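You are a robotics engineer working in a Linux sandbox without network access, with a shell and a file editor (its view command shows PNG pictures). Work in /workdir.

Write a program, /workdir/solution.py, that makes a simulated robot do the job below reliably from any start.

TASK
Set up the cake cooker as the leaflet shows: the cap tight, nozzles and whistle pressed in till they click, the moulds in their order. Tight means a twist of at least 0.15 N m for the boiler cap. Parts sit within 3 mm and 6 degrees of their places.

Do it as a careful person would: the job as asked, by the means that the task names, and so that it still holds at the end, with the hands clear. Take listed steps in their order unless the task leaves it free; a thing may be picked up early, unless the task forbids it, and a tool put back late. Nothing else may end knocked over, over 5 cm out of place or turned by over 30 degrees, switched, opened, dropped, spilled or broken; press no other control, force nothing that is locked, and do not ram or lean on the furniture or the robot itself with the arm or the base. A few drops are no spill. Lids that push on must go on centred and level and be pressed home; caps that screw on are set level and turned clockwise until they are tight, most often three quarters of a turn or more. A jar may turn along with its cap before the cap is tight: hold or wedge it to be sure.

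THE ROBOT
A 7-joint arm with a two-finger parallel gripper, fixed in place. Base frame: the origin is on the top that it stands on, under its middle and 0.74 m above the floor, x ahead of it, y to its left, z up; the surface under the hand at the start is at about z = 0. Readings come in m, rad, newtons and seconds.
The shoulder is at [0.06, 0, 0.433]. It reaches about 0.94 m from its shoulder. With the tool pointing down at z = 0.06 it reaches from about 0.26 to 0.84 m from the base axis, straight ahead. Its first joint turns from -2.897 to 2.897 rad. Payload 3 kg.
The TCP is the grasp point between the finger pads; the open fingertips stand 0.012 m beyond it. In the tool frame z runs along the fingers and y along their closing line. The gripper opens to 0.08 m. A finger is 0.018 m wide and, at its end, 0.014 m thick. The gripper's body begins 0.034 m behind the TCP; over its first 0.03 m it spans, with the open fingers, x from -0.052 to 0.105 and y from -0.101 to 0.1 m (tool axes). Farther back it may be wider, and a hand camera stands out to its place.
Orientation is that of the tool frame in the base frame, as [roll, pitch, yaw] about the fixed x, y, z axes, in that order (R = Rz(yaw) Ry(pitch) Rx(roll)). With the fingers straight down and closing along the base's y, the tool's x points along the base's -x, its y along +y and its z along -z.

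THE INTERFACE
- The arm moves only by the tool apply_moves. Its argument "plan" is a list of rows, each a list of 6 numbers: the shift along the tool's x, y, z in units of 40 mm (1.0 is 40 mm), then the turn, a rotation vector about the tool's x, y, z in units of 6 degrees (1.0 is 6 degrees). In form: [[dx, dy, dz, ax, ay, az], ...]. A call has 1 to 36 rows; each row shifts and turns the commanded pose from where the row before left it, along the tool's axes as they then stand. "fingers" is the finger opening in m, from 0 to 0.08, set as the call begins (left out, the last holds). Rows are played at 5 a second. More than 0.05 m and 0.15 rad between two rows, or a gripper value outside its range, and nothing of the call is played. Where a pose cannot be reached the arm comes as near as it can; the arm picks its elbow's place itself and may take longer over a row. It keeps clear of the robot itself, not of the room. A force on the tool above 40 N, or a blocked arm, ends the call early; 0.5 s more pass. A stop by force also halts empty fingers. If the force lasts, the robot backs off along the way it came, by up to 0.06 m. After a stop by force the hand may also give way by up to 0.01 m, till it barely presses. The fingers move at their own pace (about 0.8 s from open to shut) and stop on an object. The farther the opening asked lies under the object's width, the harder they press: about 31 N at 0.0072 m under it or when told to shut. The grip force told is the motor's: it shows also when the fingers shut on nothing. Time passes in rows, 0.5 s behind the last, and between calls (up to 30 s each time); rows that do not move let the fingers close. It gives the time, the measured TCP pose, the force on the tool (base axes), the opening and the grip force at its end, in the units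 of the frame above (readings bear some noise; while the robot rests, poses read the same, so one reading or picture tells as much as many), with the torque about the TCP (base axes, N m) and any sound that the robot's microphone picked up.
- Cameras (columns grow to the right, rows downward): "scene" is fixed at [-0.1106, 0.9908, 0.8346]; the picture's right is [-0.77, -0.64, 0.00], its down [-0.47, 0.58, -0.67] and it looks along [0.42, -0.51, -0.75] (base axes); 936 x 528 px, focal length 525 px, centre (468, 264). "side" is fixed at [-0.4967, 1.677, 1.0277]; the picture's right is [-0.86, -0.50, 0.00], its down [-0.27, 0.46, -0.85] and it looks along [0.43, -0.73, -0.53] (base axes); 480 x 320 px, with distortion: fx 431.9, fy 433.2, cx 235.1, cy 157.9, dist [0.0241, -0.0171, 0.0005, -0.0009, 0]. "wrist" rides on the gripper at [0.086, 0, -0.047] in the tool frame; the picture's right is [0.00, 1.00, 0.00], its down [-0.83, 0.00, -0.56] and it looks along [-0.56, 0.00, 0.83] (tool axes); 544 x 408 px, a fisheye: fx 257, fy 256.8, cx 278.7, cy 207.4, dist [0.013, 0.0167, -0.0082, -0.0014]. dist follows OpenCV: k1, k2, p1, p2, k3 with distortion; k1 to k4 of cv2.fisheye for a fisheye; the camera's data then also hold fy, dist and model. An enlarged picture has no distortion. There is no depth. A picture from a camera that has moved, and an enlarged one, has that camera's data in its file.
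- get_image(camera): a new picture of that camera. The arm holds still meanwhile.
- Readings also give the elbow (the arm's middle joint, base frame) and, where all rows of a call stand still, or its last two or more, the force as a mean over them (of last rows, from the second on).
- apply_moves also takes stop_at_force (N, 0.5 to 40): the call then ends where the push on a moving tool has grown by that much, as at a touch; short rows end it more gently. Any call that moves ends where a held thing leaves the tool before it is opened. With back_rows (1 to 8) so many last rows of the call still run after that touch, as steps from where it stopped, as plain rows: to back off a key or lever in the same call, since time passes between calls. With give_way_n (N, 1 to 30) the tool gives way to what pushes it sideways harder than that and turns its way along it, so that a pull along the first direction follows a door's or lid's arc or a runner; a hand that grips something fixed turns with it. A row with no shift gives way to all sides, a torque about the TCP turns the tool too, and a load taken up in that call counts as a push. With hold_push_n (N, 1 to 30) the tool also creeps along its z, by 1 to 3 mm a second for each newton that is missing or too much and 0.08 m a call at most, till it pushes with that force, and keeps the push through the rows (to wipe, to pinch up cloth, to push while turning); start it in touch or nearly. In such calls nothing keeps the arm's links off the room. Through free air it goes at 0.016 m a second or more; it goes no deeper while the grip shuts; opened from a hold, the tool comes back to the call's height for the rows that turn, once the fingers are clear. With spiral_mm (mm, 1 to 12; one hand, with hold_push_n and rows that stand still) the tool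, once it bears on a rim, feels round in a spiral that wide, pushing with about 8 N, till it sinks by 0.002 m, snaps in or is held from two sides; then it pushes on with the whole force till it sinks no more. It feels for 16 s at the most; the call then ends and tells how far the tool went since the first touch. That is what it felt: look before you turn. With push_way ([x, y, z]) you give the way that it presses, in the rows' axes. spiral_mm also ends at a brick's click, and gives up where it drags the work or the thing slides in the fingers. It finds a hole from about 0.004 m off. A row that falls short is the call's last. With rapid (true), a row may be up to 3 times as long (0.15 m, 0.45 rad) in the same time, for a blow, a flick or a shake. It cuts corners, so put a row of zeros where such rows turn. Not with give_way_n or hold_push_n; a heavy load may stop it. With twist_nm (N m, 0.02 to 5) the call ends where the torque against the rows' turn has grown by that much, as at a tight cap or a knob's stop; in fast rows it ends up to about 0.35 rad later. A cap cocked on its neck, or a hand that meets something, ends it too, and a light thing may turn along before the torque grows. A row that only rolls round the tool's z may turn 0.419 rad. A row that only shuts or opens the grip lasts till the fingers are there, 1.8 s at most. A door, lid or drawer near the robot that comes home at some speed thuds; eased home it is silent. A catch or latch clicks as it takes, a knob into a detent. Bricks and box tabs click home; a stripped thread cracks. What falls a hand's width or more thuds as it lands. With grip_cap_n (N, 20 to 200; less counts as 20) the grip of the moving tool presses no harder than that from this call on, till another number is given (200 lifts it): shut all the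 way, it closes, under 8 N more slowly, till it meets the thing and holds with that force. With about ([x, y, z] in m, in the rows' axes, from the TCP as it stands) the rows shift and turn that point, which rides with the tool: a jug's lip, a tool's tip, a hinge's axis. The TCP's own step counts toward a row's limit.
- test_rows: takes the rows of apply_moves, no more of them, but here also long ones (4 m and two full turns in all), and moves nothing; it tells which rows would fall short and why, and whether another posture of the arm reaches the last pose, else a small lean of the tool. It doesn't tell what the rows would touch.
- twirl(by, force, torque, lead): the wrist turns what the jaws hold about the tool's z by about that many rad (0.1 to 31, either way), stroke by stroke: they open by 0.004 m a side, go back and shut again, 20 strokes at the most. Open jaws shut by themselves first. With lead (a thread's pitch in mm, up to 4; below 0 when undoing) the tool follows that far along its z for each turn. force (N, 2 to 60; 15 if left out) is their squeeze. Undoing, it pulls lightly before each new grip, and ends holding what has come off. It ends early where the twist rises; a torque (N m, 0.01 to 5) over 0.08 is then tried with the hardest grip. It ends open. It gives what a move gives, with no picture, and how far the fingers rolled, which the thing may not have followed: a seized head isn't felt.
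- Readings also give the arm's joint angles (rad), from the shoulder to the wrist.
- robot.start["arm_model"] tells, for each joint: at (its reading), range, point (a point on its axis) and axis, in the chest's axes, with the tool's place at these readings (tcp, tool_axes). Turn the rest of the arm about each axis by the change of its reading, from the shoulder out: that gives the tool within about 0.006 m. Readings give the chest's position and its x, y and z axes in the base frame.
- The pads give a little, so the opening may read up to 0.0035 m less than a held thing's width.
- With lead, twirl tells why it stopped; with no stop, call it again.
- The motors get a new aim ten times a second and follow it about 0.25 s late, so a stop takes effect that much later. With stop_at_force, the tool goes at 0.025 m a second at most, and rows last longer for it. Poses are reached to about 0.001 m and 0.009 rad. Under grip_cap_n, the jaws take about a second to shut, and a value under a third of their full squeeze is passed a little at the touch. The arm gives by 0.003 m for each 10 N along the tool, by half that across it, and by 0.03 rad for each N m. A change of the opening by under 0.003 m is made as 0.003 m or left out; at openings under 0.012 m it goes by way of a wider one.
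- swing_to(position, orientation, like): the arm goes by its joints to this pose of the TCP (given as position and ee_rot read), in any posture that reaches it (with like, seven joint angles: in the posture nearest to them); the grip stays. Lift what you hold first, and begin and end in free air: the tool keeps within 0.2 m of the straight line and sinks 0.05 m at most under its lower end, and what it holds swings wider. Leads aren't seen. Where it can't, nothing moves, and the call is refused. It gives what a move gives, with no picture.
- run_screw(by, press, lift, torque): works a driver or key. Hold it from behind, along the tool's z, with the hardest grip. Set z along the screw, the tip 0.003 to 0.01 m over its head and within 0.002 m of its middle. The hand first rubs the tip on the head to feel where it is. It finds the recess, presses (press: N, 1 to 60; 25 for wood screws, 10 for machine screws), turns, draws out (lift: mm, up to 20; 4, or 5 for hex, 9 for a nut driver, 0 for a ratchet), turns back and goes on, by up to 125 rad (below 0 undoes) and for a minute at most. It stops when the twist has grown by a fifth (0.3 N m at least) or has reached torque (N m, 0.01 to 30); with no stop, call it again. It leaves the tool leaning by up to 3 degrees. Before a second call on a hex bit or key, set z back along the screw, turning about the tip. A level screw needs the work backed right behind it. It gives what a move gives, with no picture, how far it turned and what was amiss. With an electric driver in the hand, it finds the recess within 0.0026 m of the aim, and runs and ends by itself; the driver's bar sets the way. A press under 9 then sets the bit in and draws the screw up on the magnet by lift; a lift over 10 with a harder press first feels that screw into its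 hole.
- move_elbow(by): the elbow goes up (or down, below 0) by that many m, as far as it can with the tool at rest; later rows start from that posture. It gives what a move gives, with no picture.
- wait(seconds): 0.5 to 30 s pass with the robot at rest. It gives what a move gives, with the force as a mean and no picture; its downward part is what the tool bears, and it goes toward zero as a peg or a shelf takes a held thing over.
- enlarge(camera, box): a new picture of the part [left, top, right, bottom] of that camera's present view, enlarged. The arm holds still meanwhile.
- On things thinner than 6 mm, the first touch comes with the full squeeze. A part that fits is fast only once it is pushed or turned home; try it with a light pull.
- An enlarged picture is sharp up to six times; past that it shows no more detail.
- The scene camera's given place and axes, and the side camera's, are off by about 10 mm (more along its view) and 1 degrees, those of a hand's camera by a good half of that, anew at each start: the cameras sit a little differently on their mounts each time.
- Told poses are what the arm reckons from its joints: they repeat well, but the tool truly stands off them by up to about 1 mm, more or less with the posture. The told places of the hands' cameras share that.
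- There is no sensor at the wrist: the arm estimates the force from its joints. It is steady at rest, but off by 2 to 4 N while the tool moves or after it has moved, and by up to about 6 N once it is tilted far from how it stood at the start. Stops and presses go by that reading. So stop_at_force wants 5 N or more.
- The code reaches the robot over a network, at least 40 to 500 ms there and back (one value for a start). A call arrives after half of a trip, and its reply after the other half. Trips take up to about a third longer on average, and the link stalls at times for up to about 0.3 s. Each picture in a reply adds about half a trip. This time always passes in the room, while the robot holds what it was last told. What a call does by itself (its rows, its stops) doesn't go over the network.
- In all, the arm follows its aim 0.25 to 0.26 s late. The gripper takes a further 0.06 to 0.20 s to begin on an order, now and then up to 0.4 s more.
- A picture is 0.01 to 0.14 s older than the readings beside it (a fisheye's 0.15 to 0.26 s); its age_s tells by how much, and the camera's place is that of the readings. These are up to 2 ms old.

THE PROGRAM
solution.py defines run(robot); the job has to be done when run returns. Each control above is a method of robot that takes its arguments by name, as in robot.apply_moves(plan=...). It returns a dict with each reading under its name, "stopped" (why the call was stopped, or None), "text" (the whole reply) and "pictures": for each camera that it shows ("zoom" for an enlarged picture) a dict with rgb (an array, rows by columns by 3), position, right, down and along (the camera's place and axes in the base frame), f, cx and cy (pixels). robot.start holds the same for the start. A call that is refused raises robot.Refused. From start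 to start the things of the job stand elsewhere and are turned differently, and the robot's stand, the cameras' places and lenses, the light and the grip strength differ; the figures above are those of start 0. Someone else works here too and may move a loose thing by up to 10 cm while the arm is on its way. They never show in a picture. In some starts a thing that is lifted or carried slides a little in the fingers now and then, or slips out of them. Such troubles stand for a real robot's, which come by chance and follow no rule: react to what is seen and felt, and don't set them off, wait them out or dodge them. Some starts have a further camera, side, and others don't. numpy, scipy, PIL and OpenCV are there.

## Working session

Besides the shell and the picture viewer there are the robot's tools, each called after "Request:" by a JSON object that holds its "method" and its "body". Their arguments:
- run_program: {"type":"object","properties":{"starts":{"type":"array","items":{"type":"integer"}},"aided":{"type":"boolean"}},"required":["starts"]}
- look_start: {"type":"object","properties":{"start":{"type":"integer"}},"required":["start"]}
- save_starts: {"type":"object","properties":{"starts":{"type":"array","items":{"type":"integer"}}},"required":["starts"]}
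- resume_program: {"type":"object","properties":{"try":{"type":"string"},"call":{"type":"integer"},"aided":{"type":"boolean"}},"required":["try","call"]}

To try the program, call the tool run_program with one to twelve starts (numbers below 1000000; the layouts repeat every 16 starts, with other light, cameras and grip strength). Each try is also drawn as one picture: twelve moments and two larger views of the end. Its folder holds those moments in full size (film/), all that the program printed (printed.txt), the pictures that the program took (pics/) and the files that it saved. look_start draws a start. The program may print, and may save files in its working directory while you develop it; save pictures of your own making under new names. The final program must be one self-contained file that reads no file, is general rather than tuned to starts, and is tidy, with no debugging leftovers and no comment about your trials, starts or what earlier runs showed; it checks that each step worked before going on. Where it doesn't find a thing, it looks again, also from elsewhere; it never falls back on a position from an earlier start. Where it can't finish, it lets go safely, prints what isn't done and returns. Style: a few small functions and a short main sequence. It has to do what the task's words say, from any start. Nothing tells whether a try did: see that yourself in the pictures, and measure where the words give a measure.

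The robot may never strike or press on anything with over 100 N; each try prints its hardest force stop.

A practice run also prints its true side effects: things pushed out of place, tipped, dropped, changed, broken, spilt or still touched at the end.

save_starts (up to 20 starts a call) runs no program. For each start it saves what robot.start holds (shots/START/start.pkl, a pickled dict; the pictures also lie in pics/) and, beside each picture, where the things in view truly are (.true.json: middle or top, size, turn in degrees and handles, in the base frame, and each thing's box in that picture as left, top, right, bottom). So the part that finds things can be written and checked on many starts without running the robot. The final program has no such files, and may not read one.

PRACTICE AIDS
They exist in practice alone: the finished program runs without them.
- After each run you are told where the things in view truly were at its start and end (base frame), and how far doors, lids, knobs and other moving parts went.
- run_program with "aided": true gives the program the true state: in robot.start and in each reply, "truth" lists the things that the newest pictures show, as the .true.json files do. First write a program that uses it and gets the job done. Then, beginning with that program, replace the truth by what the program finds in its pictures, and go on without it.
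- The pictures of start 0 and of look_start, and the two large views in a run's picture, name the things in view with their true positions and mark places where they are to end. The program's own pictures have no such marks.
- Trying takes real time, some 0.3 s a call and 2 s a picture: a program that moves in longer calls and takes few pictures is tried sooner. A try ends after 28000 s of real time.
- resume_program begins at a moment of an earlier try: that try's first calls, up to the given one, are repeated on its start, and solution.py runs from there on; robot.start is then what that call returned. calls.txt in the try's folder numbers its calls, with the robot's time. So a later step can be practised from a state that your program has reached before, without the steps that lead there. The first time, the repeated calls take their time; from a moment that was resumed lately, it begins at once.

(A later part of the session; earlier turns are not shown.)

```bash
cd /workdir && wc -l src/*.py && cat src/a_geometry.py src/b_shapes.py
```

```text
  251 src/a_geometry.py
  146 src/b_shapes.py
  268 src/c_vision.py
  143 src/d_search.py
  327 src/e_arm.py
  208 src/f_table.py
  269 src/g_task.py
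 1612 total
"""Sets up the cake cooker as its leaflet shows.

Every part is a solid of revolution. The hand camera finds the parts by fitting their outlines
to its pictures; a small model of hand, arm and table picks grips that touch nothing else.
Lengths are in metres, but the tables of sizes are in millimetres.
"""
import collections
import contextlib
import functools
import itertools

import cv2
import numpy as np
from scipy.spatial.transform import Rotation

MM = 0.001
UP = np.array([0.0, 0.0, 1.0])


class Trouble(Exception):
    """A step did not work out; place is where to look for the reason, if that is not under the hand."""

    def __init__(self, message, place=None):
        super().__init__(message)
        self.place = place


class Lost(Trouble):
    """A part is nowhere to be seen."""


# ---------------------------------------------------------------- geometry

def unit(v):
    return v / np.maximum(np.linalg.norm(v, axis=-1, keepdims=True), 1e-12)


def turn(vector):
    return Rotation.from_rotvec(vector).as_matrix()


def heading(yaw):
    return np.stack([np.cos(yaw), np.sin(yaw), np.zeros_like(yaw)], -1)


def angle_between(a, b):
    return np.degrees(np.arccos(np.clip(np.sum(a * b, -1), -1, 1)))


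def frame_about(axis, toward):
    """Axes (as columns) with z along axis and x as near to toward as can be."""
    y = unit(np.cross(axis, toward + np.array([1e-7, 2e-7, 3e-7])))
    return np.stack([np.cross(y, axis), y, axis + 0 * y], -1)


class Pose:
    """A place and a set of axes (the columns of R)."""

    def __init__(self, p, R):
        self.p, self.R = np.array(p, float), np.array(R, float)

    def __matmul__(self, other):
        return Pose(self.out(other.p), self.R @ other.R)

    def inverse(self):
        return Pose(-self.p @ self.R, self.R.T)

    def out(self, points):
        return points @ self.R.T + self.p

    def into(self, points):
        return (points - self.p) @ self.R

    def shifted(self, by):
        return Pose(self.p + by, self.R)

    @property
    def axis(self):
        return self.R[:, 2]


class Box:
    """A block between two corners (mm)."""

    def __init__(self, low, high):
        self.low, self.high = np.minimum(low, high) * MM, np.maximum(low, high) * MM
        self.middle = (self.low + self.high) / 2
        self.reach = np.linalg.norm(self.high - self.middle)

    def distance(self, points):
        d = np.abs(points - self.middle) - (self.high - self.middle)
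        return np.linalg.norm(np.maximum(d, 0), axis=-1) + np.minimum(d.max(-1), 0)

    def hides(self, points, eye):
        ray = eye - points + 1e-9
        a, b = (self.low - points) / ray, (self.high - points) / ray
        enter, leave = np.minimum(a, b).max(-1), np.maximum(a, b).min(-1)
        return (leave > np.maximum(enter, MM / np.linalg.norm(ray, axis=-1))) & (enter < 1)

    def skin(self, step):
        """Points spread over the faces."""
        ticks = [np.linspace(a, b, int((b - a) / step) + 2) for a, b in zip(self.low, self.high)]
        faces = [[t[[0, -1]] if i == across else t for i, t in enumerate(ticks)] for across in range(3)]
        return np.vstack([np.stack(np.meshgrid(*face), -1).reshape(-1, 3) for face in faces])

    def outline(self, eye):
        """Points on the rim of the top face, and the rim's direction there."""
        (x0, y0, _), (x1, y1, z) = self.low, self.high
        corners = np.array([[x0, y0, z], [x1, y0, z], [x1, y1, z], [x0, y1, z]])
        sides = np.roll(corners, -1, 0) - corners
        share = np.linspace(0.06, 0.94, 20)[:, None, None]
        return (corners + share * sides).reshape(-1, 3), np.tile(unit(sides), (20, 1))


class Lathe:
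    """A solid of revolution about z, from its (radius, height) profile in mm.

    rings are the circles that show as edges; paint tells the colour of some circles on its skin.
    """
    CELL = 0.25 * MM
    BORDER = 0.06

    def __init__(self, profile, rings, paint=()):
        self.profile, self.rings = np.array(profile) * MM, np.array(rings) * MM
        self.paint = [(r * MM, h * MM, colour) for r, h, colour in paint]
        self.radius, self.height = self.profile.max(0)
        self.middle = UP * self.height / 2
        self.reach = np.hypot(self.radius, self.height / 2)
        size = (np.array([self.height + 2 * self.BORDER, self.radius + self.BORDER]) / self.CELL)
        solid = np.zeros(size.astype(int), np.uint8)
        corners = np.round((self.profile + [0, self.BORDER]) / self.CELL).astype(np.int32)
        cv2.fillPoly(solid, [corners], 1)
        outside, inside = (cv2.distanceTransform(m, cv2.DIST_L2, 0) for m in (1 - solid, solid))
        self.field = (outside - np.maximum(inside - 1, 0)) * self.CELL

    def distance(self, points):
        row = ((points[..., 2] + self.BORDER) / self.CELL + 0.5).astype(int)
        column = (np.hypot(points[..., 0], points[..., 1]) / self.CELL + 0.5).astype(int)
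        return self.field[row.clip(0, self.field.shape[0] - 1), column.clip(0, self.field.shape[1] - 1)]

    def hides(self, points, eye):
        ray = unit(eye - points)
        nearest = np.sum((self.middle - points) * ray, -1, keepdims=True)
        steps = np.maximum(nearest + np.arange(-self.reach, self.reach, MM), 0)
        return (self.distance(points[:, None] + ray[:, None] * steps[..., None]) < -0.2 * MM).any(1)

    def skin(self, step):
        stretches = [np.linspace(a, b, int(np.linalg.norm(b - a) / step) + 2)
                     for a, b in zip(self.profile, self.profile[1:])]
        return np.vstack([circle(r, h, step)[0] for r, h in np.vstack(stretches)])

    def outline(self, eye):
        """The points on edges and flanks that show from eye, and the edges' directions there."""
        lines = [circle(r, h, 3 * MM) for r, h in self.rings]
        lines += [line for a, b in zip(self.profile, self.profile[1:]) for line in flanks(a, b, eye)]
        points, ways = (np.vstack(column) for column in zip(*lines))
        shown = ~self.hides(points, eye)
        return points[shown], ways[shown]

    def patches(self, eye):
        """The painted points that show from eye, and their colours."""
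        circles = [circle(r, h, 8 * MM)[0] for r, h, _ in self.paint]
        colours = np.repeat([colour for _, _, colour in self.paint], [len(c) for c in circles])
        points = np.vstack(circles)
        facing = self.distance(points + 2 * MM * unit(eye - points)) - self.distance(points) > 0.7 * MM
        shown = facing & ~self.hides(points, eye)
        return points[shown], colours[shown]


def circle(radius, height, step):
    around = np.linspace(0, 2 * np.pi, max(8, int(2 * np.pi * radius / step)), endpoint=False)
    return radius * heading(around) + height * UP, heading(around + np.pi / 2)


def flanks(start, end, eye):
    """The two lines along which a rising stretch of a profile turns away from eye."""
    (r0, h0), (dr, dh) = start, end - start
    if dh < 4 * MM:
        return []
    cosine = (r0 + dr / dh * (eye[2] - h0)) / max(np.hypot(eye[0], eye[1]), 1e-6)
    if abs(cosine) > 0.95:
        return []
    share = np.linspace(0.1, 0.9, max(2, int(dh * np.sqrt(1 - eye[2] ** 2 / (eye @ eye)) / (3 * MM))))[:, None]
    lines = []
    for side in (-1, 1):
        out = heading(np.arctan2(eye[1], eye[0]) + side * np.arccos(cosine))
        way = dr * out + dh * UP
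        lines.append((r0 * out + h0 * UP + share * way, np.tile(unit(way), (len(share), 1))))
    return lines


class Thing:
    """A shape at a pose."""

    def __init__(self, kind, shape, pose):
        self.kind, self.shape, self.pose = kind, shape, pose

    def at(self, pose):
        return Thing(self.kind, self.shape, pose)

    @property
    def middle(self):
        return self.pose.out(self.shape.middle)

    @property
    def tilt(self):
        return angle_between(self.pose.axis, UP)

    def distance(self, points):
        return self.shape.distance(self.pose.into(points))

    def skin(self, step):
        return self.pose.out(self.shape.skin(step))

    def hides(self, points, eye):
        ray = unit(eye - points)
        near = np.linalg.norm(np.cross(self.middle - points, ray), axis=-1) < self.shape.reach
        if near.any():
            near[near] = self.shape.hides(self.pose.into(points[near]), self.pose.into(eye))
        return near

    def outline(self, eye):
        points, ways = self.shape.outline(self.pose.into(eye))
        return self.pose.out(points), ways @ self.pose.R.T


class Group:
    """Things that make one rigid shape; paint is a list of (points in mm, colour)."""

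    def __init__(self, members, paint=()):
        self.members, self.paint = list(members), paint
        self.middle = self.members[0].middle
        self.reach = max(np.linalg.norm(m.middle - self.middle) + m.shape.reach for m in self.members)

    def distance(self, points):
        return np.min([m.distance(points) for m in self.members], 0)

    def skin(self, step):
        return np.vstack([m.skin(step) for m in self.members])

    def hides(self, points, eye):
        return np.any([m.hides(points, eye) for m in self.members], 0)

    def outline(self, eye):
        points, ways = (np.vstack(column) for column in zip(*(m.outline(eye) for m in self.members)))
        shown = ~self.hides(points + MM * unit(eye - points), eye)
        return points[shown], ways[shown]

    def patches(self, eye):
        return (np.vstack([points for points, _ in self.paint]) * MM,
                np.repeat([colour for _, colour in self.paint], [len(points) for points, _ in self.paint]))


# ---------------------------------------------------------------- what the things look like

RED, GREEN, PINK, YELLOW, BRASS, GLARE, WOOD, BROWN, DARK, GREY, ORANGE, PINE = (1 << bit for bit in range(12))
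TINTED = RED | GREEN | PINK | YELLOW | BRASS | WOOD | BROWN | ORANGE | PINE


def mould(colour, band):
    return Lathe([(0, 18), (15, 18), (15, 0), (20, 0), (20, 68), (15, 68), (15, 66), (0, 66)],
                 [(19.9, 0), (20.2, 16), (20.2, 42), (19.9, 68), (15, 68)],
                 [(4, 66, colour), (10, 66, colour), (20.3, 22, band), (20.3, 36, band), (20, 55, WOOD)])


def socket(outer, inner, chamfer, height, floor):
    mouth = [(inner + chamfer, height), (inner, height - chamfer)][:2 if chamfer else 1]
    return Lathe([(0, 0), (outer, 0), (outer, height), *mouth, (inner, floor), (0, floor)],
                 [(outer, 0), (outer, height), *mouth])


SHAPES = {
    "cap": Lathe([(0, 15), (15.5, 15), (15.5, 0), (18.8, 0), (18.8, 17), (17.6, 18), (0, 18)],
                 [(15.5, 0), (18.8, 0), (18.8, 17), (17.6, 18)],
                 [(6, 18, RED), (13, 18, RED), (18.8, 9, RED | BROWN), (8, 15, RED | BROWN)]),
    "pusher": Lathe([(0, 0), (4.5, 0), (5.5, 1), (5.5, 70), (11, 70), (13, 72), (13, 82), (11, 84), (0, 84)],
                    [(5.5, 0.5), (12.9, 72), (12.9, 82), (11, 84)],
                    [(5.5, h, BROWN) for h in (10, 25, 40, 55)] + [(13, 77, BROWN), (6, 84, BROWN)]),
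    "whistle": Lathe([(0, 0), (5, 0), (6, 1), (6, 18), (9, 18), (9, 100), (0, 100)],
                     [(9, 18), (9.3, 70), (9.3, 88), (9, 100), (5.5, 100.3)],
                     [(9.3, 76, RED), (9.3, 79, RED), (9.3, 82, RED), (9, 45, WOOD), (2, 100.3, DARK | GREY)]),
    "nozzle": Lathe([(0, 0), (5, 0), (6, 1), (6, 12), (21.7, 12), (21.7, 15), (14.1, 15), (14.1, 28),
                     (12.1, 30), (0, 30)],
                    [(6, 1), (21.7, 12), (21.7, 15), (14.1, 15), (14.1, 28), (12.1, 30), (3, 30.3)],
                    [(r, h, BRASS | GLARE) for r, h in ((18, 15), (14.1, 22), (8, 30), (14, 12))]),
    "lid": Lathe([(0, 13), (22, 13), (22, 0), (23.8, 0), (23.8, 14), (7.5, 24), (7.5, 35.5), (6, 37), (0, 37)],
                 [(23.8, 0), (23.8, 14), (7.5, 24), (7.5, 35.5)],
                 [(19, 17, GREY), (12, 21.3, GREY), (7.5, 30, DARK), (3, 37, DARK | GREY), (10, 13, GREY | DARK)]),
    "green mould": mould(GREEN, GREEN),
    "pink mould": mould(PINK, PINK),
    "yellow mould": mould(YELLOW, YELLOW | BRASS),
}

# For each part: its telling colours, where on its axis they show (standing, toppled),
# and the tilts (degrees) at which the part can come to rest, the likelier ones first.
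MARKS = {
    "cap": ([RED], 16, 9, [(0,), (180, 90)]),
    "whistle": ([RED], 79, 79, [(0,), (90,)]),
    "pusher": ([BROWN], 80, 77, [(0,), (84, 180)]),
    "nozzle": ([BRASS, BRASS | GLARE], 20, 16, [(0, 35), (20, 50, 120, 180)]),
    "green mould": ([GREEN], 66, 29, [(0,), (90, 180)]),
    "pink mould": ([PINK], 66, 29, [(0,), (90, 180)]),
    "yellow mould": ([YELLOW], 66, 29, [(0,), (90, 180)]),
    "lid": ([GREY | DARK], 20, 16, [(0,), (90, 128)]),
}

MOULDS = ["green mould", "pink mould", "yellow mould"]

# For each part: its width between the fingers, and how far down its axis the fingertips may go.
HOLDS = {"cap": (36.8, 3), "whistle": (18, 72), "pusher": (26, 66), "nozzle": (28.2, 16.5), "lid": (15, 25.5),
         **dict.fromkeys(MOULDS, (40, 44))}

# For turning a part over: its width, between which heights it has that, and the tilts to set it down at, best first.
WAISTS = {"cap": (36.8, (0, 17), (0, 25, 90, 100)), "whistle": (18, (18, 100), (90,)), "pusher": (11, (1, 70), (84,)),
          "nozzle": (43.4, (12, 15), (35, 55, 120)), "lid": (47.6, (0, 14), (0, 20, 40, 128)),
          **dict.fromkeys(MOULDS, (40, (0, 68), (0, 90)))}


def member(shape, x=0, y=0, z=0, R=np.eye(3)):
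    return Thing("member", shape, Pose(np.array([x, y, z]) * MM, R))


def spread(xs, ys, z):
    return np.array([(x, y, z) for x in xs for y in ys], float)


def around(x, y, z):
    """Points just outside a rectangle."""
    return np.vstack([spread([-x, x], [-0.6 * y, 0, 0.6 * y], z), spread([-0.6 * x, 0, 0.6 * x], [-y, y], z)])


# The boiler's x runs from left to right as the leaflet shows it, its y to the back.
BOILER_TOP, SOCKET_TOP = 85, 99
NECK, PUSHER_SOCKET, WHISTLE_SOCKET = (80, 44), (-5, 46), (-85, 46)
NOZZLE_SOCKETS = [(-75, -32), (0, -32), (75, -32)]
BOILER = Group([member(Box((-116.7, -71.6, 0), (116.7, 71.6, BOILER_TOP - 1.3))),
                member(socket(13.9, 10.6, 0, 14, 1), *NECK, BOILER_TOP)]
               + [member(socket(11, 6.4, 1.5, 14, 1), *at, BOILER_TOP)
                  for at in [PUSHER_SOCKET, WHISTLE_SOCKET, *NOZZLE_SOCKETS]],
               [(spread([-105, -40, 40, 105], [-60, 5, 62], BOILER_TOP), GREY),
                (around(140, 95, BOILER_TOP), TINTED)])

BOARD = Group([member(Box((-140, -150, 0), (140, 150, 9)))]
              + [member(socket(9.7, 6.5, 1, 16, 0), *at, 9)
                 for at in [(-80, -85), (0, -85), (80, -85), (0, 85), (-80, 85)]],
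              [(spread([-120, -40, 40, 120], [-130, 0, 130], 9), PINE), (around(160, 170, 9), ~PINE)])

TRAY = Group([member(Box((-139, -149, 0), (139, 149, 4)))],
             [(spread([-120, -40, 40, 120], [-130, 0, 130], 4), ORANGE), (around(160, 170, 4), ~ORANGE)])

# The leaflet's face leans back from its foot; on the face, x runs to the right and y upwards.
FACE = Pose([0, 0, 0.0055], turn([np.radians(60), 0, 0]))


def printed(*places):
    return FACE.out(np.array([(x, y, 0) for x, y in places]) * MM) / MM


LEAFLET = Group([Thing("member", Box((-210, 0, -3), (210, 300, 0)), FACE),
                 member(Box((-210, 30, 0), (210, 193, 3))), member(Box((-100, 110, 0), (100, 150, 200)))],
                [(printed(*itertools.product((-190, -100, 0, 100, 190), (12, 120))), GREY),
                 (printed((22, 51), (58, 41), (-178, 187), (-142, 177)), GREEN), (printed((-53, 207), (-21, 258)), RED),
                 (spread([-190, -95, 0, 95, 190], [-20], 0), TINTED), (spread([-235, 235], [10], 0), TINTED)])

FURNISHINGS = {"boiler": BOILER, "leaflet": LEAFLET, "board": BOARD, "tray": TRAY}

ROBOT_STAND = member(Box((-195, -150, 0), (160, 222, 100)))

# The leaflet's steps. Each part has its place on the boiler, the height to which its foot is lowered (mm),
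# how far it slides down to there, and how it is fastened.
Step = collections.namedtuple("Step", "kind place height depth fastening")
CAP = Step("cap", NECK, 93, 6, "thread")
STEPS = [CAP,
         Step("whistle", WHISTLE_SOCKET, 85, 14, "click"),
         Step("pusher", PUSHER_SOCKET, 85, 14, None),
         *(Step("nozzle", place, 87, 12, "click") for place in NOZZLE_SOCKETS),
         *(Step(kind, place, 102, 15, None) for kind, place in zip(MOULDS, NOZZLE_SOCKETS)),
         *(Step("lid", place, 157, 13, None) for place in NOZZLE_SOCKETS)]
THREAD_PITCH, THREAD_LENGTH, TIGHT_TWIST = 3 * MM, 6 * MM, 0.25

# The hand, its camera and its flange, in the tool's frame.
HAND_BODY = Box((-21, -103, -34), (21, 103, -70))
HAND = [HAND_BODY, Box((-30, -103, -70), (30, 103, -125)), Box((-53, -18, -44), (-26, 18, -83)),
        member(Box((-14, -17, -14), (14, 17, 14)), 96, 0, -71, turn([0, -0.6, 0])),
        member(Box((-32, -8, -6), (32, 8, 6)), 58, 0, -86, turn([0, -0.42, 0])),
        Box((-46, -90, -108), (46, 90, -160)), Box((-48, -48, -160), (48, 48, -280))]

# The wrist joint lies behind the tool and to one side; its housing's middle line swings round with the elbow.
WRIST_BACK, WRIST_JOINT, WRIST_RADIUS = 0.207, np.array([0.088, 0, 0]), 0.058
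WRIST_SPINE = np.vstack([turn(np.radians([-15, 15, 45])[:, None] * UP) @ (WRIST_JOINT + [0, y, 0]) for y in (0, 0.075)])


@functools.cache
def finger_boxes(opening_mm):
    half, steps = opening_mm / 2, [(12, -8, 9, 14), (-8, -20, 10, 21), (-20, -34, 10.5, 26)]
    return [Box((-wide, side * half, z0), (wide, side * (half + thick), z1))
            for side in (-1, 1) for z0, z1, wide, thick in steps]
```

```bash
cd /workdir && cat src/e_arm.py
```

```text
# ---------------------------------------------------------------- the arm

SHOULDER = np.array([0.06, 0, 0.433])
DOWN = np.diag([-1.0, 1.0, -1.0])
MID_SPIN = -0.785
STILL = [0.0] * 6


def polar(pose, spin_near=MID_SPIN):
    """A tool pose as the arm has it: bearing, radius, height, lean (two values) and the last joint's spin."""
    x, y, _ = pose.p - SHOULDER
    bearing = np.arctan2(y, x)
    axes = turn(-bearing * UP) @ pose.R
    lean = unit(np.cross(-UP, axes[:, 2])) * np.radians(angle_between(-UP, axes[:, 2]))
    level = turn(-lean) @ axes @ DOWN
    spin = spin_near + (np.pi - np.arctan2(level[1, 0], level[0, 0]) - spin_near) % (2 * np.pi) - np.pi
    return np.array([bearing, np.hypot(x, y), pose.p[2], lean[0], lean[1], spin])


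def from_polar(bearing, radius, height, lean_x, lean_y, spin):
    place = SHOULDER * [1, 1, 0] + radius * heading(bearing) + height * UP
    return Pose(place, turn(bearing * UP) @ turn([lean_x, lean_y, 0]) @ turn(-spin * UP) @ DOWN)


def rows_along(poses, step=0.045, sweep=0.14):
    """The rows that lead through the poses in straight lines."""
    rows = []
    for start, end in zip(poses, poses[1:]):
        change = start.inverse() @ end
        spin = Rotation.from_matrix(change.R).as_rotvec()
        count = int(max(np.linalg.norm(change.p) / step, np.linalg.norm(spin) / sweep)) + 1
        rows += [[*map(float, change.p @ turn(spin * i / count) / count / 0.04), *map(float, np.degrees(spin) / count / 6)]
                 for i in range(count)]
    return rows


def wrist_frame(pose):
    """The frame behind a tool pose in which the wrist lies: z as the tool's, x towards the shoulder."""
    behind = pose.p - WRIST_BACK * pose.axis
    return Pose(behind, frame_about(pose.axis, SHOULDER - behind))


def strain(pose):
    """How awkward a tool pose is for the arm: 0 when easy, infinite when out of the question."""
    (lean_x, lean_y, spin), wrist = polar(pose)[3:], wrist_frame(pose).shifted(-SHOULDER)
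    shares = np.array([(0.34 - np.hypot(*wrist.p[:2])) / 0.085, (np.linalg.norm(wrist.out(WRIST_JOINT)) - 0.65) / 0.062,
                       (abs(spin - MID_SPIN) - 2.2) / 0.85, np.hypot(lean_x, lean_y) / 1.15])
    return np.inf if shares.max() > 1 else 3 * np.sum(np.maximum(shares, 0) ** 3)


def viewpoint(target, distance, spin):
    """A tool pose from which the hand camera sees target, well above the fingers."""
    bearing, sight = polar(Pose(target, DOWN))[0], np.array([-0.33, 0, 0.944])
    axes = from_polar(bearing, 0, 0, 0, 0, np.radians(spin)).R
    place = polar(Pose(target - axes @ (distance * sight + CAMERA.p), axes))
    place[1] = np.clip(place[1], 0.36, 0.7)
    pose = from_polar(*place)
    for _ in range(3):
        pose = Pose(pose.p, turn(np.cross(pose.R @ sight, unit(target - pose.out(CAMERA.p)))) @ pose.R)
    return pose


class Arm:
    """The robot's controls, with its latest readings."""

    def __init__(self, robot):
        self.robot, self.sounds = robot, ""
        self.note(robot.start)

    def note(self, reply):
        self.pose = Pose(reply["position"], Rotation.from_euler("xyz", reply["ee_rot"]).as_matrix())
        self.opening, self.spin = reply["gripper_width"], reply["joint angles"][6]
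        self.sounds += str(reply.get("heard", ""))
        self.reply = reply

    def play(self, rows, **options):
        """Plays rows; tells whether a stop that was asked for has ended them."""
        for first in range(0, len(rows), 36):
            self.note(self.robot.apply_moves(plan=rows[first:first + 36], **options))
            log('play', len(rows), options, self.reply)
            stop = self.reply["stopped"] or next((key for key in self.reply if "out of reach" in key), None)
            if stop and "asked" not in stop:
                raise Trouble(stop)
            if stop:
                return True
        return False

    def move(self, *poses, step=0.045, **options):
        self.play(rows_along([self.pose, *poses], step) + [STILL], **options)

    def settle(self, pose):
        """Goes to a pose nearby, and makes up for what the arm falls short."""
        for _ in range(3):
            self.play(rows_along([self.pose, pose], 0.015, 0.05) + [STILL] * 2)
            if np.linalg.norm(self.pose.p - pose.p) < 0.5 * MM:
                return

    def feel(self, *poses, force, step=5 * MM):
        """Goes slowly through the poses; tells whether a touch has stopped it."""
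        return self.play(rows_along([self.pose, *poses], step), stop_at_force=force)

    def fingers(self, opening):
        self.play([STILL] * 3, fingers=float(np.clip(opening, 0, 0.08)))

    def reaches(self, poses):
        poses = poses[:-4:len(poses) // 32 + 1] + poses[-4:]
        try:
            return "would fall short" not in self.robot.test_rows(plan=rows_along([self.pose, *poses], 9, 9))
        except self.robot.Refused:
            return False

    def swing(self, pose):
        """Goes to a pose in free air by the joints, into the plainest posture."""
        bearing, *_, spin = polar(pose)
        try:
            self.note(self.robot.swing_to(position=pose.p.tolist(), like=[bearing, 0, 0, 2.2, 0, 0.8, spin],
                                          orientation=Rotation.from_matrix(pose.R).as_euler("xyz").tolist()))
        except self.robot.Refused as refusal:
            raise Trouble(str(refusal)) from refusal

    def picture(self, point, radius):
        """An enlarged picture of the ball with that radius about point."""
        fisheye, spot = self.robot.start["pictures"]["wrist"], (self.pose @ CAMERA).into(point)
        size = np.array(fisheye["rgb"].shape[1::-1])
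        half = fisheye["f"] * np.clip(radius / np.linalg.norm(spot), 0.18, 0.62)
        middle = [fisheye["cx"], fisheye["cy"]] + fisheye["f"] * np.arccos(unit(spot)[2]) * unit(spot[:2])
        middle = np.clip(middle, half, size - half)
        box = np.r_[middle - half, middle + half].astype(int).tolist()
        return self.robot.enlarge(camera="wrist", box=box)["pictures"]["zoom"]


# ---------------------------------------------------------------- keeping clear of things

FINGERTIP, HALF_FINGER, PLAY, WIDEST = 12 * MM, 9 * MM, 10 * MM, 80 * MM
STROKE_STEP = 10
AROUND = turn(np.radians(np.arange(0, 360, STROKE_STEP))[:, None] * UP)


@functools.cache
def hand_points(opening_mm):
    return np.vstack([box.skin(7 * MM) for box in HAND + finger_boxes(opening_mm)])


class Terrain:
    """How high things stand at each place. What clears it also clears it when lifted straight up."""
    CELL = 2 * MM

    def __init__(self, things, spare=None):
        points = np.vstack([thing.skin(3 * MM) for thing in [ROBOT_STAND, *things]])
        if spare is not None:
            points = points[np.linalg.norm((points - spare)[:, :2], axis=1) > 22 * MM]
        size = (MAP_SIZE / self.CELL).astype(int)
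        columns, rows = np.clip(np.round((points[:, :2] - MAP_CORNER) / self.CELL).astype(int), 0, size - 1).T
        self.top = np.zeros(size[::-1], np.float32)
        np.maximum.at(self.top, (rows, columns), points[:, 2])
        self.widened = {}

    def headroom(self, points, margin):
        """How high each point is over all that stands within margin (mm) of its place."""
        if margin not in self.widened:
            disc = cv2.getStructuringElement(cv2.MORPH_ELLIPSE, (margin + 1, margin + 1))
            self.widened[margin] = cv2.dilate(self.top, disc)
        return points[:, 2] - sample(self.widened[margin], (points[:, :2] - MAP_CORNER) / self.CELL, cv2.INTER_NEAREST)

    def wrist_room(self, pose):
        return self.headroom(wrist_frame(pose).out(WRIST_SPINE), 50).min() - WRIST_RADIUS

    def crowding(self, pose, opening):
        """How tight a squeeze it is for the hand: 0 with room to spare, infinite if it doesn't fit."""
        hand, room, cost = hand_points(round(opening / MM)), self.wrist_room(pose), np.inf
        if room < 6 * MM:
            return cost
        points, tips = pose.out(hand), hand[:, 2] > -10 * MM
        for margin, next_cost in ((2, 5), (4, 2), (6, 0.8), (10, 0.3), (14, 0)):
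            if (self.headroom(points, margin) < np.where(tips, 1.5, margin) * MM).any():
                break
            cost = next_cost
        return cost + max(2 - room / (15 * MM), 0)

    def route(self, start, end, opening, held=None, spin=MID_SPIN):
        """Poses that lead up from start, across over all that stands in the way, and down to end.

        A held part (in the tool's frame) is carried low, so that it can't fall far.
        """
        load = np.vstack([hand_points(round(opening / MM)), *([held.skin(7 * MM)] if held else [])])
        a, b = polar(start, spin), polar(end)
        way = np.linspace(a, b, int(np.abs((b - a) / [0.15, 0.07, 1, 0.3, 0.3, 0.5]).max()) + 2)
        needs = []
        for pose in (from_polar(*values) for values in np.linspace(a, b, 3 * len(way) - 2)):
            points = pose.out(load)
            room = min(self.headroom(points, 24).min(), self.wrist_room(pose), points[:, 2].min() - (0.02 if held else 0.1))
            needs.append(pose.p[2] + 0.02 - room)
        needs = [max(needs[max(3 * i - 3, 0):3 * i + 4]) for i in range(len(way))]
        way[:, 2] = np.maximum(way[:, 2], [min(max(needs[:i + 1]), max(needs[i:])) for i in range(len(way))])
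        return [from_polar(*values) for values in way] + [end]


# ---------------------------------------------------------------- choosing a grip

# The tool poses for taking a part and giving it up, the fingers' opening before and in the grip,
# and whether the part is only set aside.
Plan = collections.namedtuple("Plan", "take give opening width aside")


def grips(kind):
    """The ways to hold a part by its top, leaning about the closing line: (cost, tool pose in the part's frame).

    A lean that lowers the camera costs more, as it spoils the view of the part's place.
    """
    lowest = HOLDS[kind][1] * MM
    for degrees, shallow in itertools.product((0, 10, 20, 30, 40, 50, 60, 75, 90), (0, 4 * MM)):
        for lean in {np.radians(degrees), -np.radians(degrees)}:
            axes = turn([0, lean, 0]) @ DOWN
            height = lowest + (FINGERTIP - shallow) * np.cos(lean) + HALF_FINGER * abs(np.sin(lean))
            yield lean ** 2 * (1 if lean > 0 else 3) + shallow / (4 * MM), Pose(height * UP - shallow * axes[:, 2], axes)


def waist_grips(kind):
    """The ways to hold a part by its waist, from any side; the less of the pads it covers, the higher the cost."""
    width, (low, high), _ = WAISTS[kind]
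    waist = np.linspace(low, high, 60)[:, None] * MM * UP
    for shallow, off_middle in itertools.product((0, 4, 7, 10), (0, -15, 15) if high - low > 50 else (0,)):
        for axes in turn(np.radians(np.arange(-180, 180, 7.5))[:, None] * [0, 1, 0]) @ DOWN:
            grip = Pose(waist.mean(0) + (off_middle * UP - shallow * axes[:, 2]) * MM, axes)
            across, _, along = grip.into(waist).T
            bite = np.minimum(HALF_FINGER - np.abs(across), FINGERTIP - along).max()
            if bite > 3.5 * MM and SHAPES[kind].distance(grip.out(hand_points(round(width + 3)))).min() > 0:
                yield shallow / 4 + abs(off_middle) / 30, grip


def backed_off(pose):
    """The pose from which the fingers slide over a part: as nearly above as their closing line allows."""
    return pose.shifted(0.025 * unit(UP - pose.R[2, 1] * pose.R[:, 1]))


def hand_poses(poses, grip, terrain, opening):
    """The tool poses that have this grip on a part at one of the poses, as (cost, pose), the best first."""
    options = []
    for pose, around in itertools.product(poses, AROUND):
        tool = Pose(pose.p, frame_about(pose.axis, UP) @ around) @ grip
        askew = abs(tool.R[2, 1])
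        cost = strain(tool) + 3 * askew ** 2 if askew < 0.8 and tool.axis[2] < -0.4 else np.inf
        if cost < np.inf:
            cost += terrain.crowding(tool, opening)
        if cost < np.inf and askew > 0.05:
            cost += terrain.crowding(backed_off(tool), opening)
        if cost < np.inf:
            options.append((cost, tool))
    return sorted(options, key=lambda option: option[0])


def leeway(pose):
    """Poses about pose that the arm has to reach as well, to have room for corrections."""
    return [Pose(pose.p, pose.R @ turn(spin * UP)) for spin in (0.15, -0.15, 0)]


def plan_transfer(arm, part, goals, others, aside=False):
    """The easiest way to bring part to one of the goals with one and the same grip; None if there is none.

    For a part that is to be set aside, the hand may open wide and stop short, so that one finger draws it in.
    """
    width = (WAISTS if aside else HOLDS)[part.kind][0] * MM
    terrain, plans = Terrain(others, None if aside else goals[0].p), []
    shortfalls = np.array([0, -1, 1] if aside else [0]) * (WIDEST - width - PLAY) / 2
    for (cost, grip), short in itertools.product((waist_grips if aside else grips)(part.kind), shortfalls):
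        cost, opening = cost + 2 * bool(short), width + PLAY + 2 * abs(short)
        takes = hand_poses([part.pose], grip.shifted([0, short, 0]), terrain, opening)[:4]
        if takes and (len(plans) < 80 or cost + takes[0][0] < plans[79][0]):
            gives = hand_poses(goals, grip, terrain, width + PLAY)[:4]
            plans += [(cost + a + b + 0.05 * abs(polar(take)[5] - polar(give)[5]), Plan(take, give, opening, width, aside))
                      for (a, take), (b, give) in itertools.product(takes, gives)]
            plans.sort(key=lambda option: option[0])

    @functools.cache
    def way_to(take, opening):
        way = terrain.route(arm.pose, take, opening, spin=arm.spin) + leeway(take)
        return way if arm.reaches(way) else None

    for cost, plan in plans[:80]:
        way, held = way_to(plan.take, plan.opening), part.at(plan.take.inverse() @ part.pose)
        if way and arm.reaches(way + terrain.route(plan.take, plan.give.shifted(0.03 * UP), width, held) + leeway(plan.give)):
            log('plan', part.kind, aside, round(cost, 2), polar(plan.take).round(2), polar(plan.give).round(2), round(plan.opening, 3), 'best', round(plans[0][0], 2))
            return plan
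    return None


def roomy_places(things):
    """The two places on the tray and the board that are farthest from everything and handy for the arm."""
    grid = np.pad(square_grid(0.08, 0.02), ((0, 0), (0, 1)))
    places = np.vstack([thing.pose.out(grid + thing.shape.members[0].shape.high * UP)
                        for thing in things if thing.kind in ("board", "tray")])
    skins = np.vstack([thing.skin(0.01) for thing in things])
    raised = skins[skins[:, 2] > 12 * MM]
    room = np.linalg.norm(places[:, None, :2] - raised[:, :2], axis=-1).min(1).clip(0, 0.1)
    merit = room - 0.2 * np.abs(np.linalg.norm((places - SHOULDER)[:, :2], axis=1) - 0.5)
    best = places[np.argmax(merit)]
    return best, places[np.argmax(merit - (np.linalg.norm(places - best, axis=1) < 0.1))]


def plan_aside(arm, part, others):
    """A way to set part down where there is room, and as nearly upright as can be; None if there is none."""
    places = roomy_places(others)
    for tilt in [tilt for tilt in WAISTS[part.kind][2] if tilt < part.tilt + 36]:
        rests = [resting(part.kind, place, tilt, yaw) for place in places for yaw in np.arange(8 if tilt else 1) * np.pi / 4]
        plan = plan_transfer(arm, part, [rest.pose.shifted(3 * MM * UP) for rest in rests], others, aside=True)
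        if plan:
            return plan
    return None


def plan_stroke(arm, cap, others):
    """The tool poses of the easiest clockwise quarter turn of the cap."""
    terrain, opening = Terrain(others, cap.p), HOLDS["cap"][0] * MM + PLAY
    strokes, count = [], 90 // STROKE_STEP + 1
    for cost, grip in grips("cap"):
        ring = [Pose(cap.p - THREAD_LENGTH * UP, around) @ grip for around in AROUND[::-1]]
        costs = [strain(tool) + terrain.crowding(tool, opening) for tool in ring]
        strokes += [(cost + max((costs * 2)[first:first + count]), (ring * 2)[first:first + count])
                    for first in range(len(ring))]
    for cost, stroke in sorted(strokes, key=lambda option: option[0])[:90]:
        way = terrain.route(arm.pose, stroke[0], opening, spin=arm.spin)
        if cost < np.inf and arm.reaches(way + stroke):
            log('stroke', round(cost, 2), polar(stroke[0]).round(2), polar(stroke[-1]).round(2))
            return [pose.shifted(THREAD_LENGTH * UP) for pose in stroke]
    raise Trouble("there is no room for turning the cap")
```

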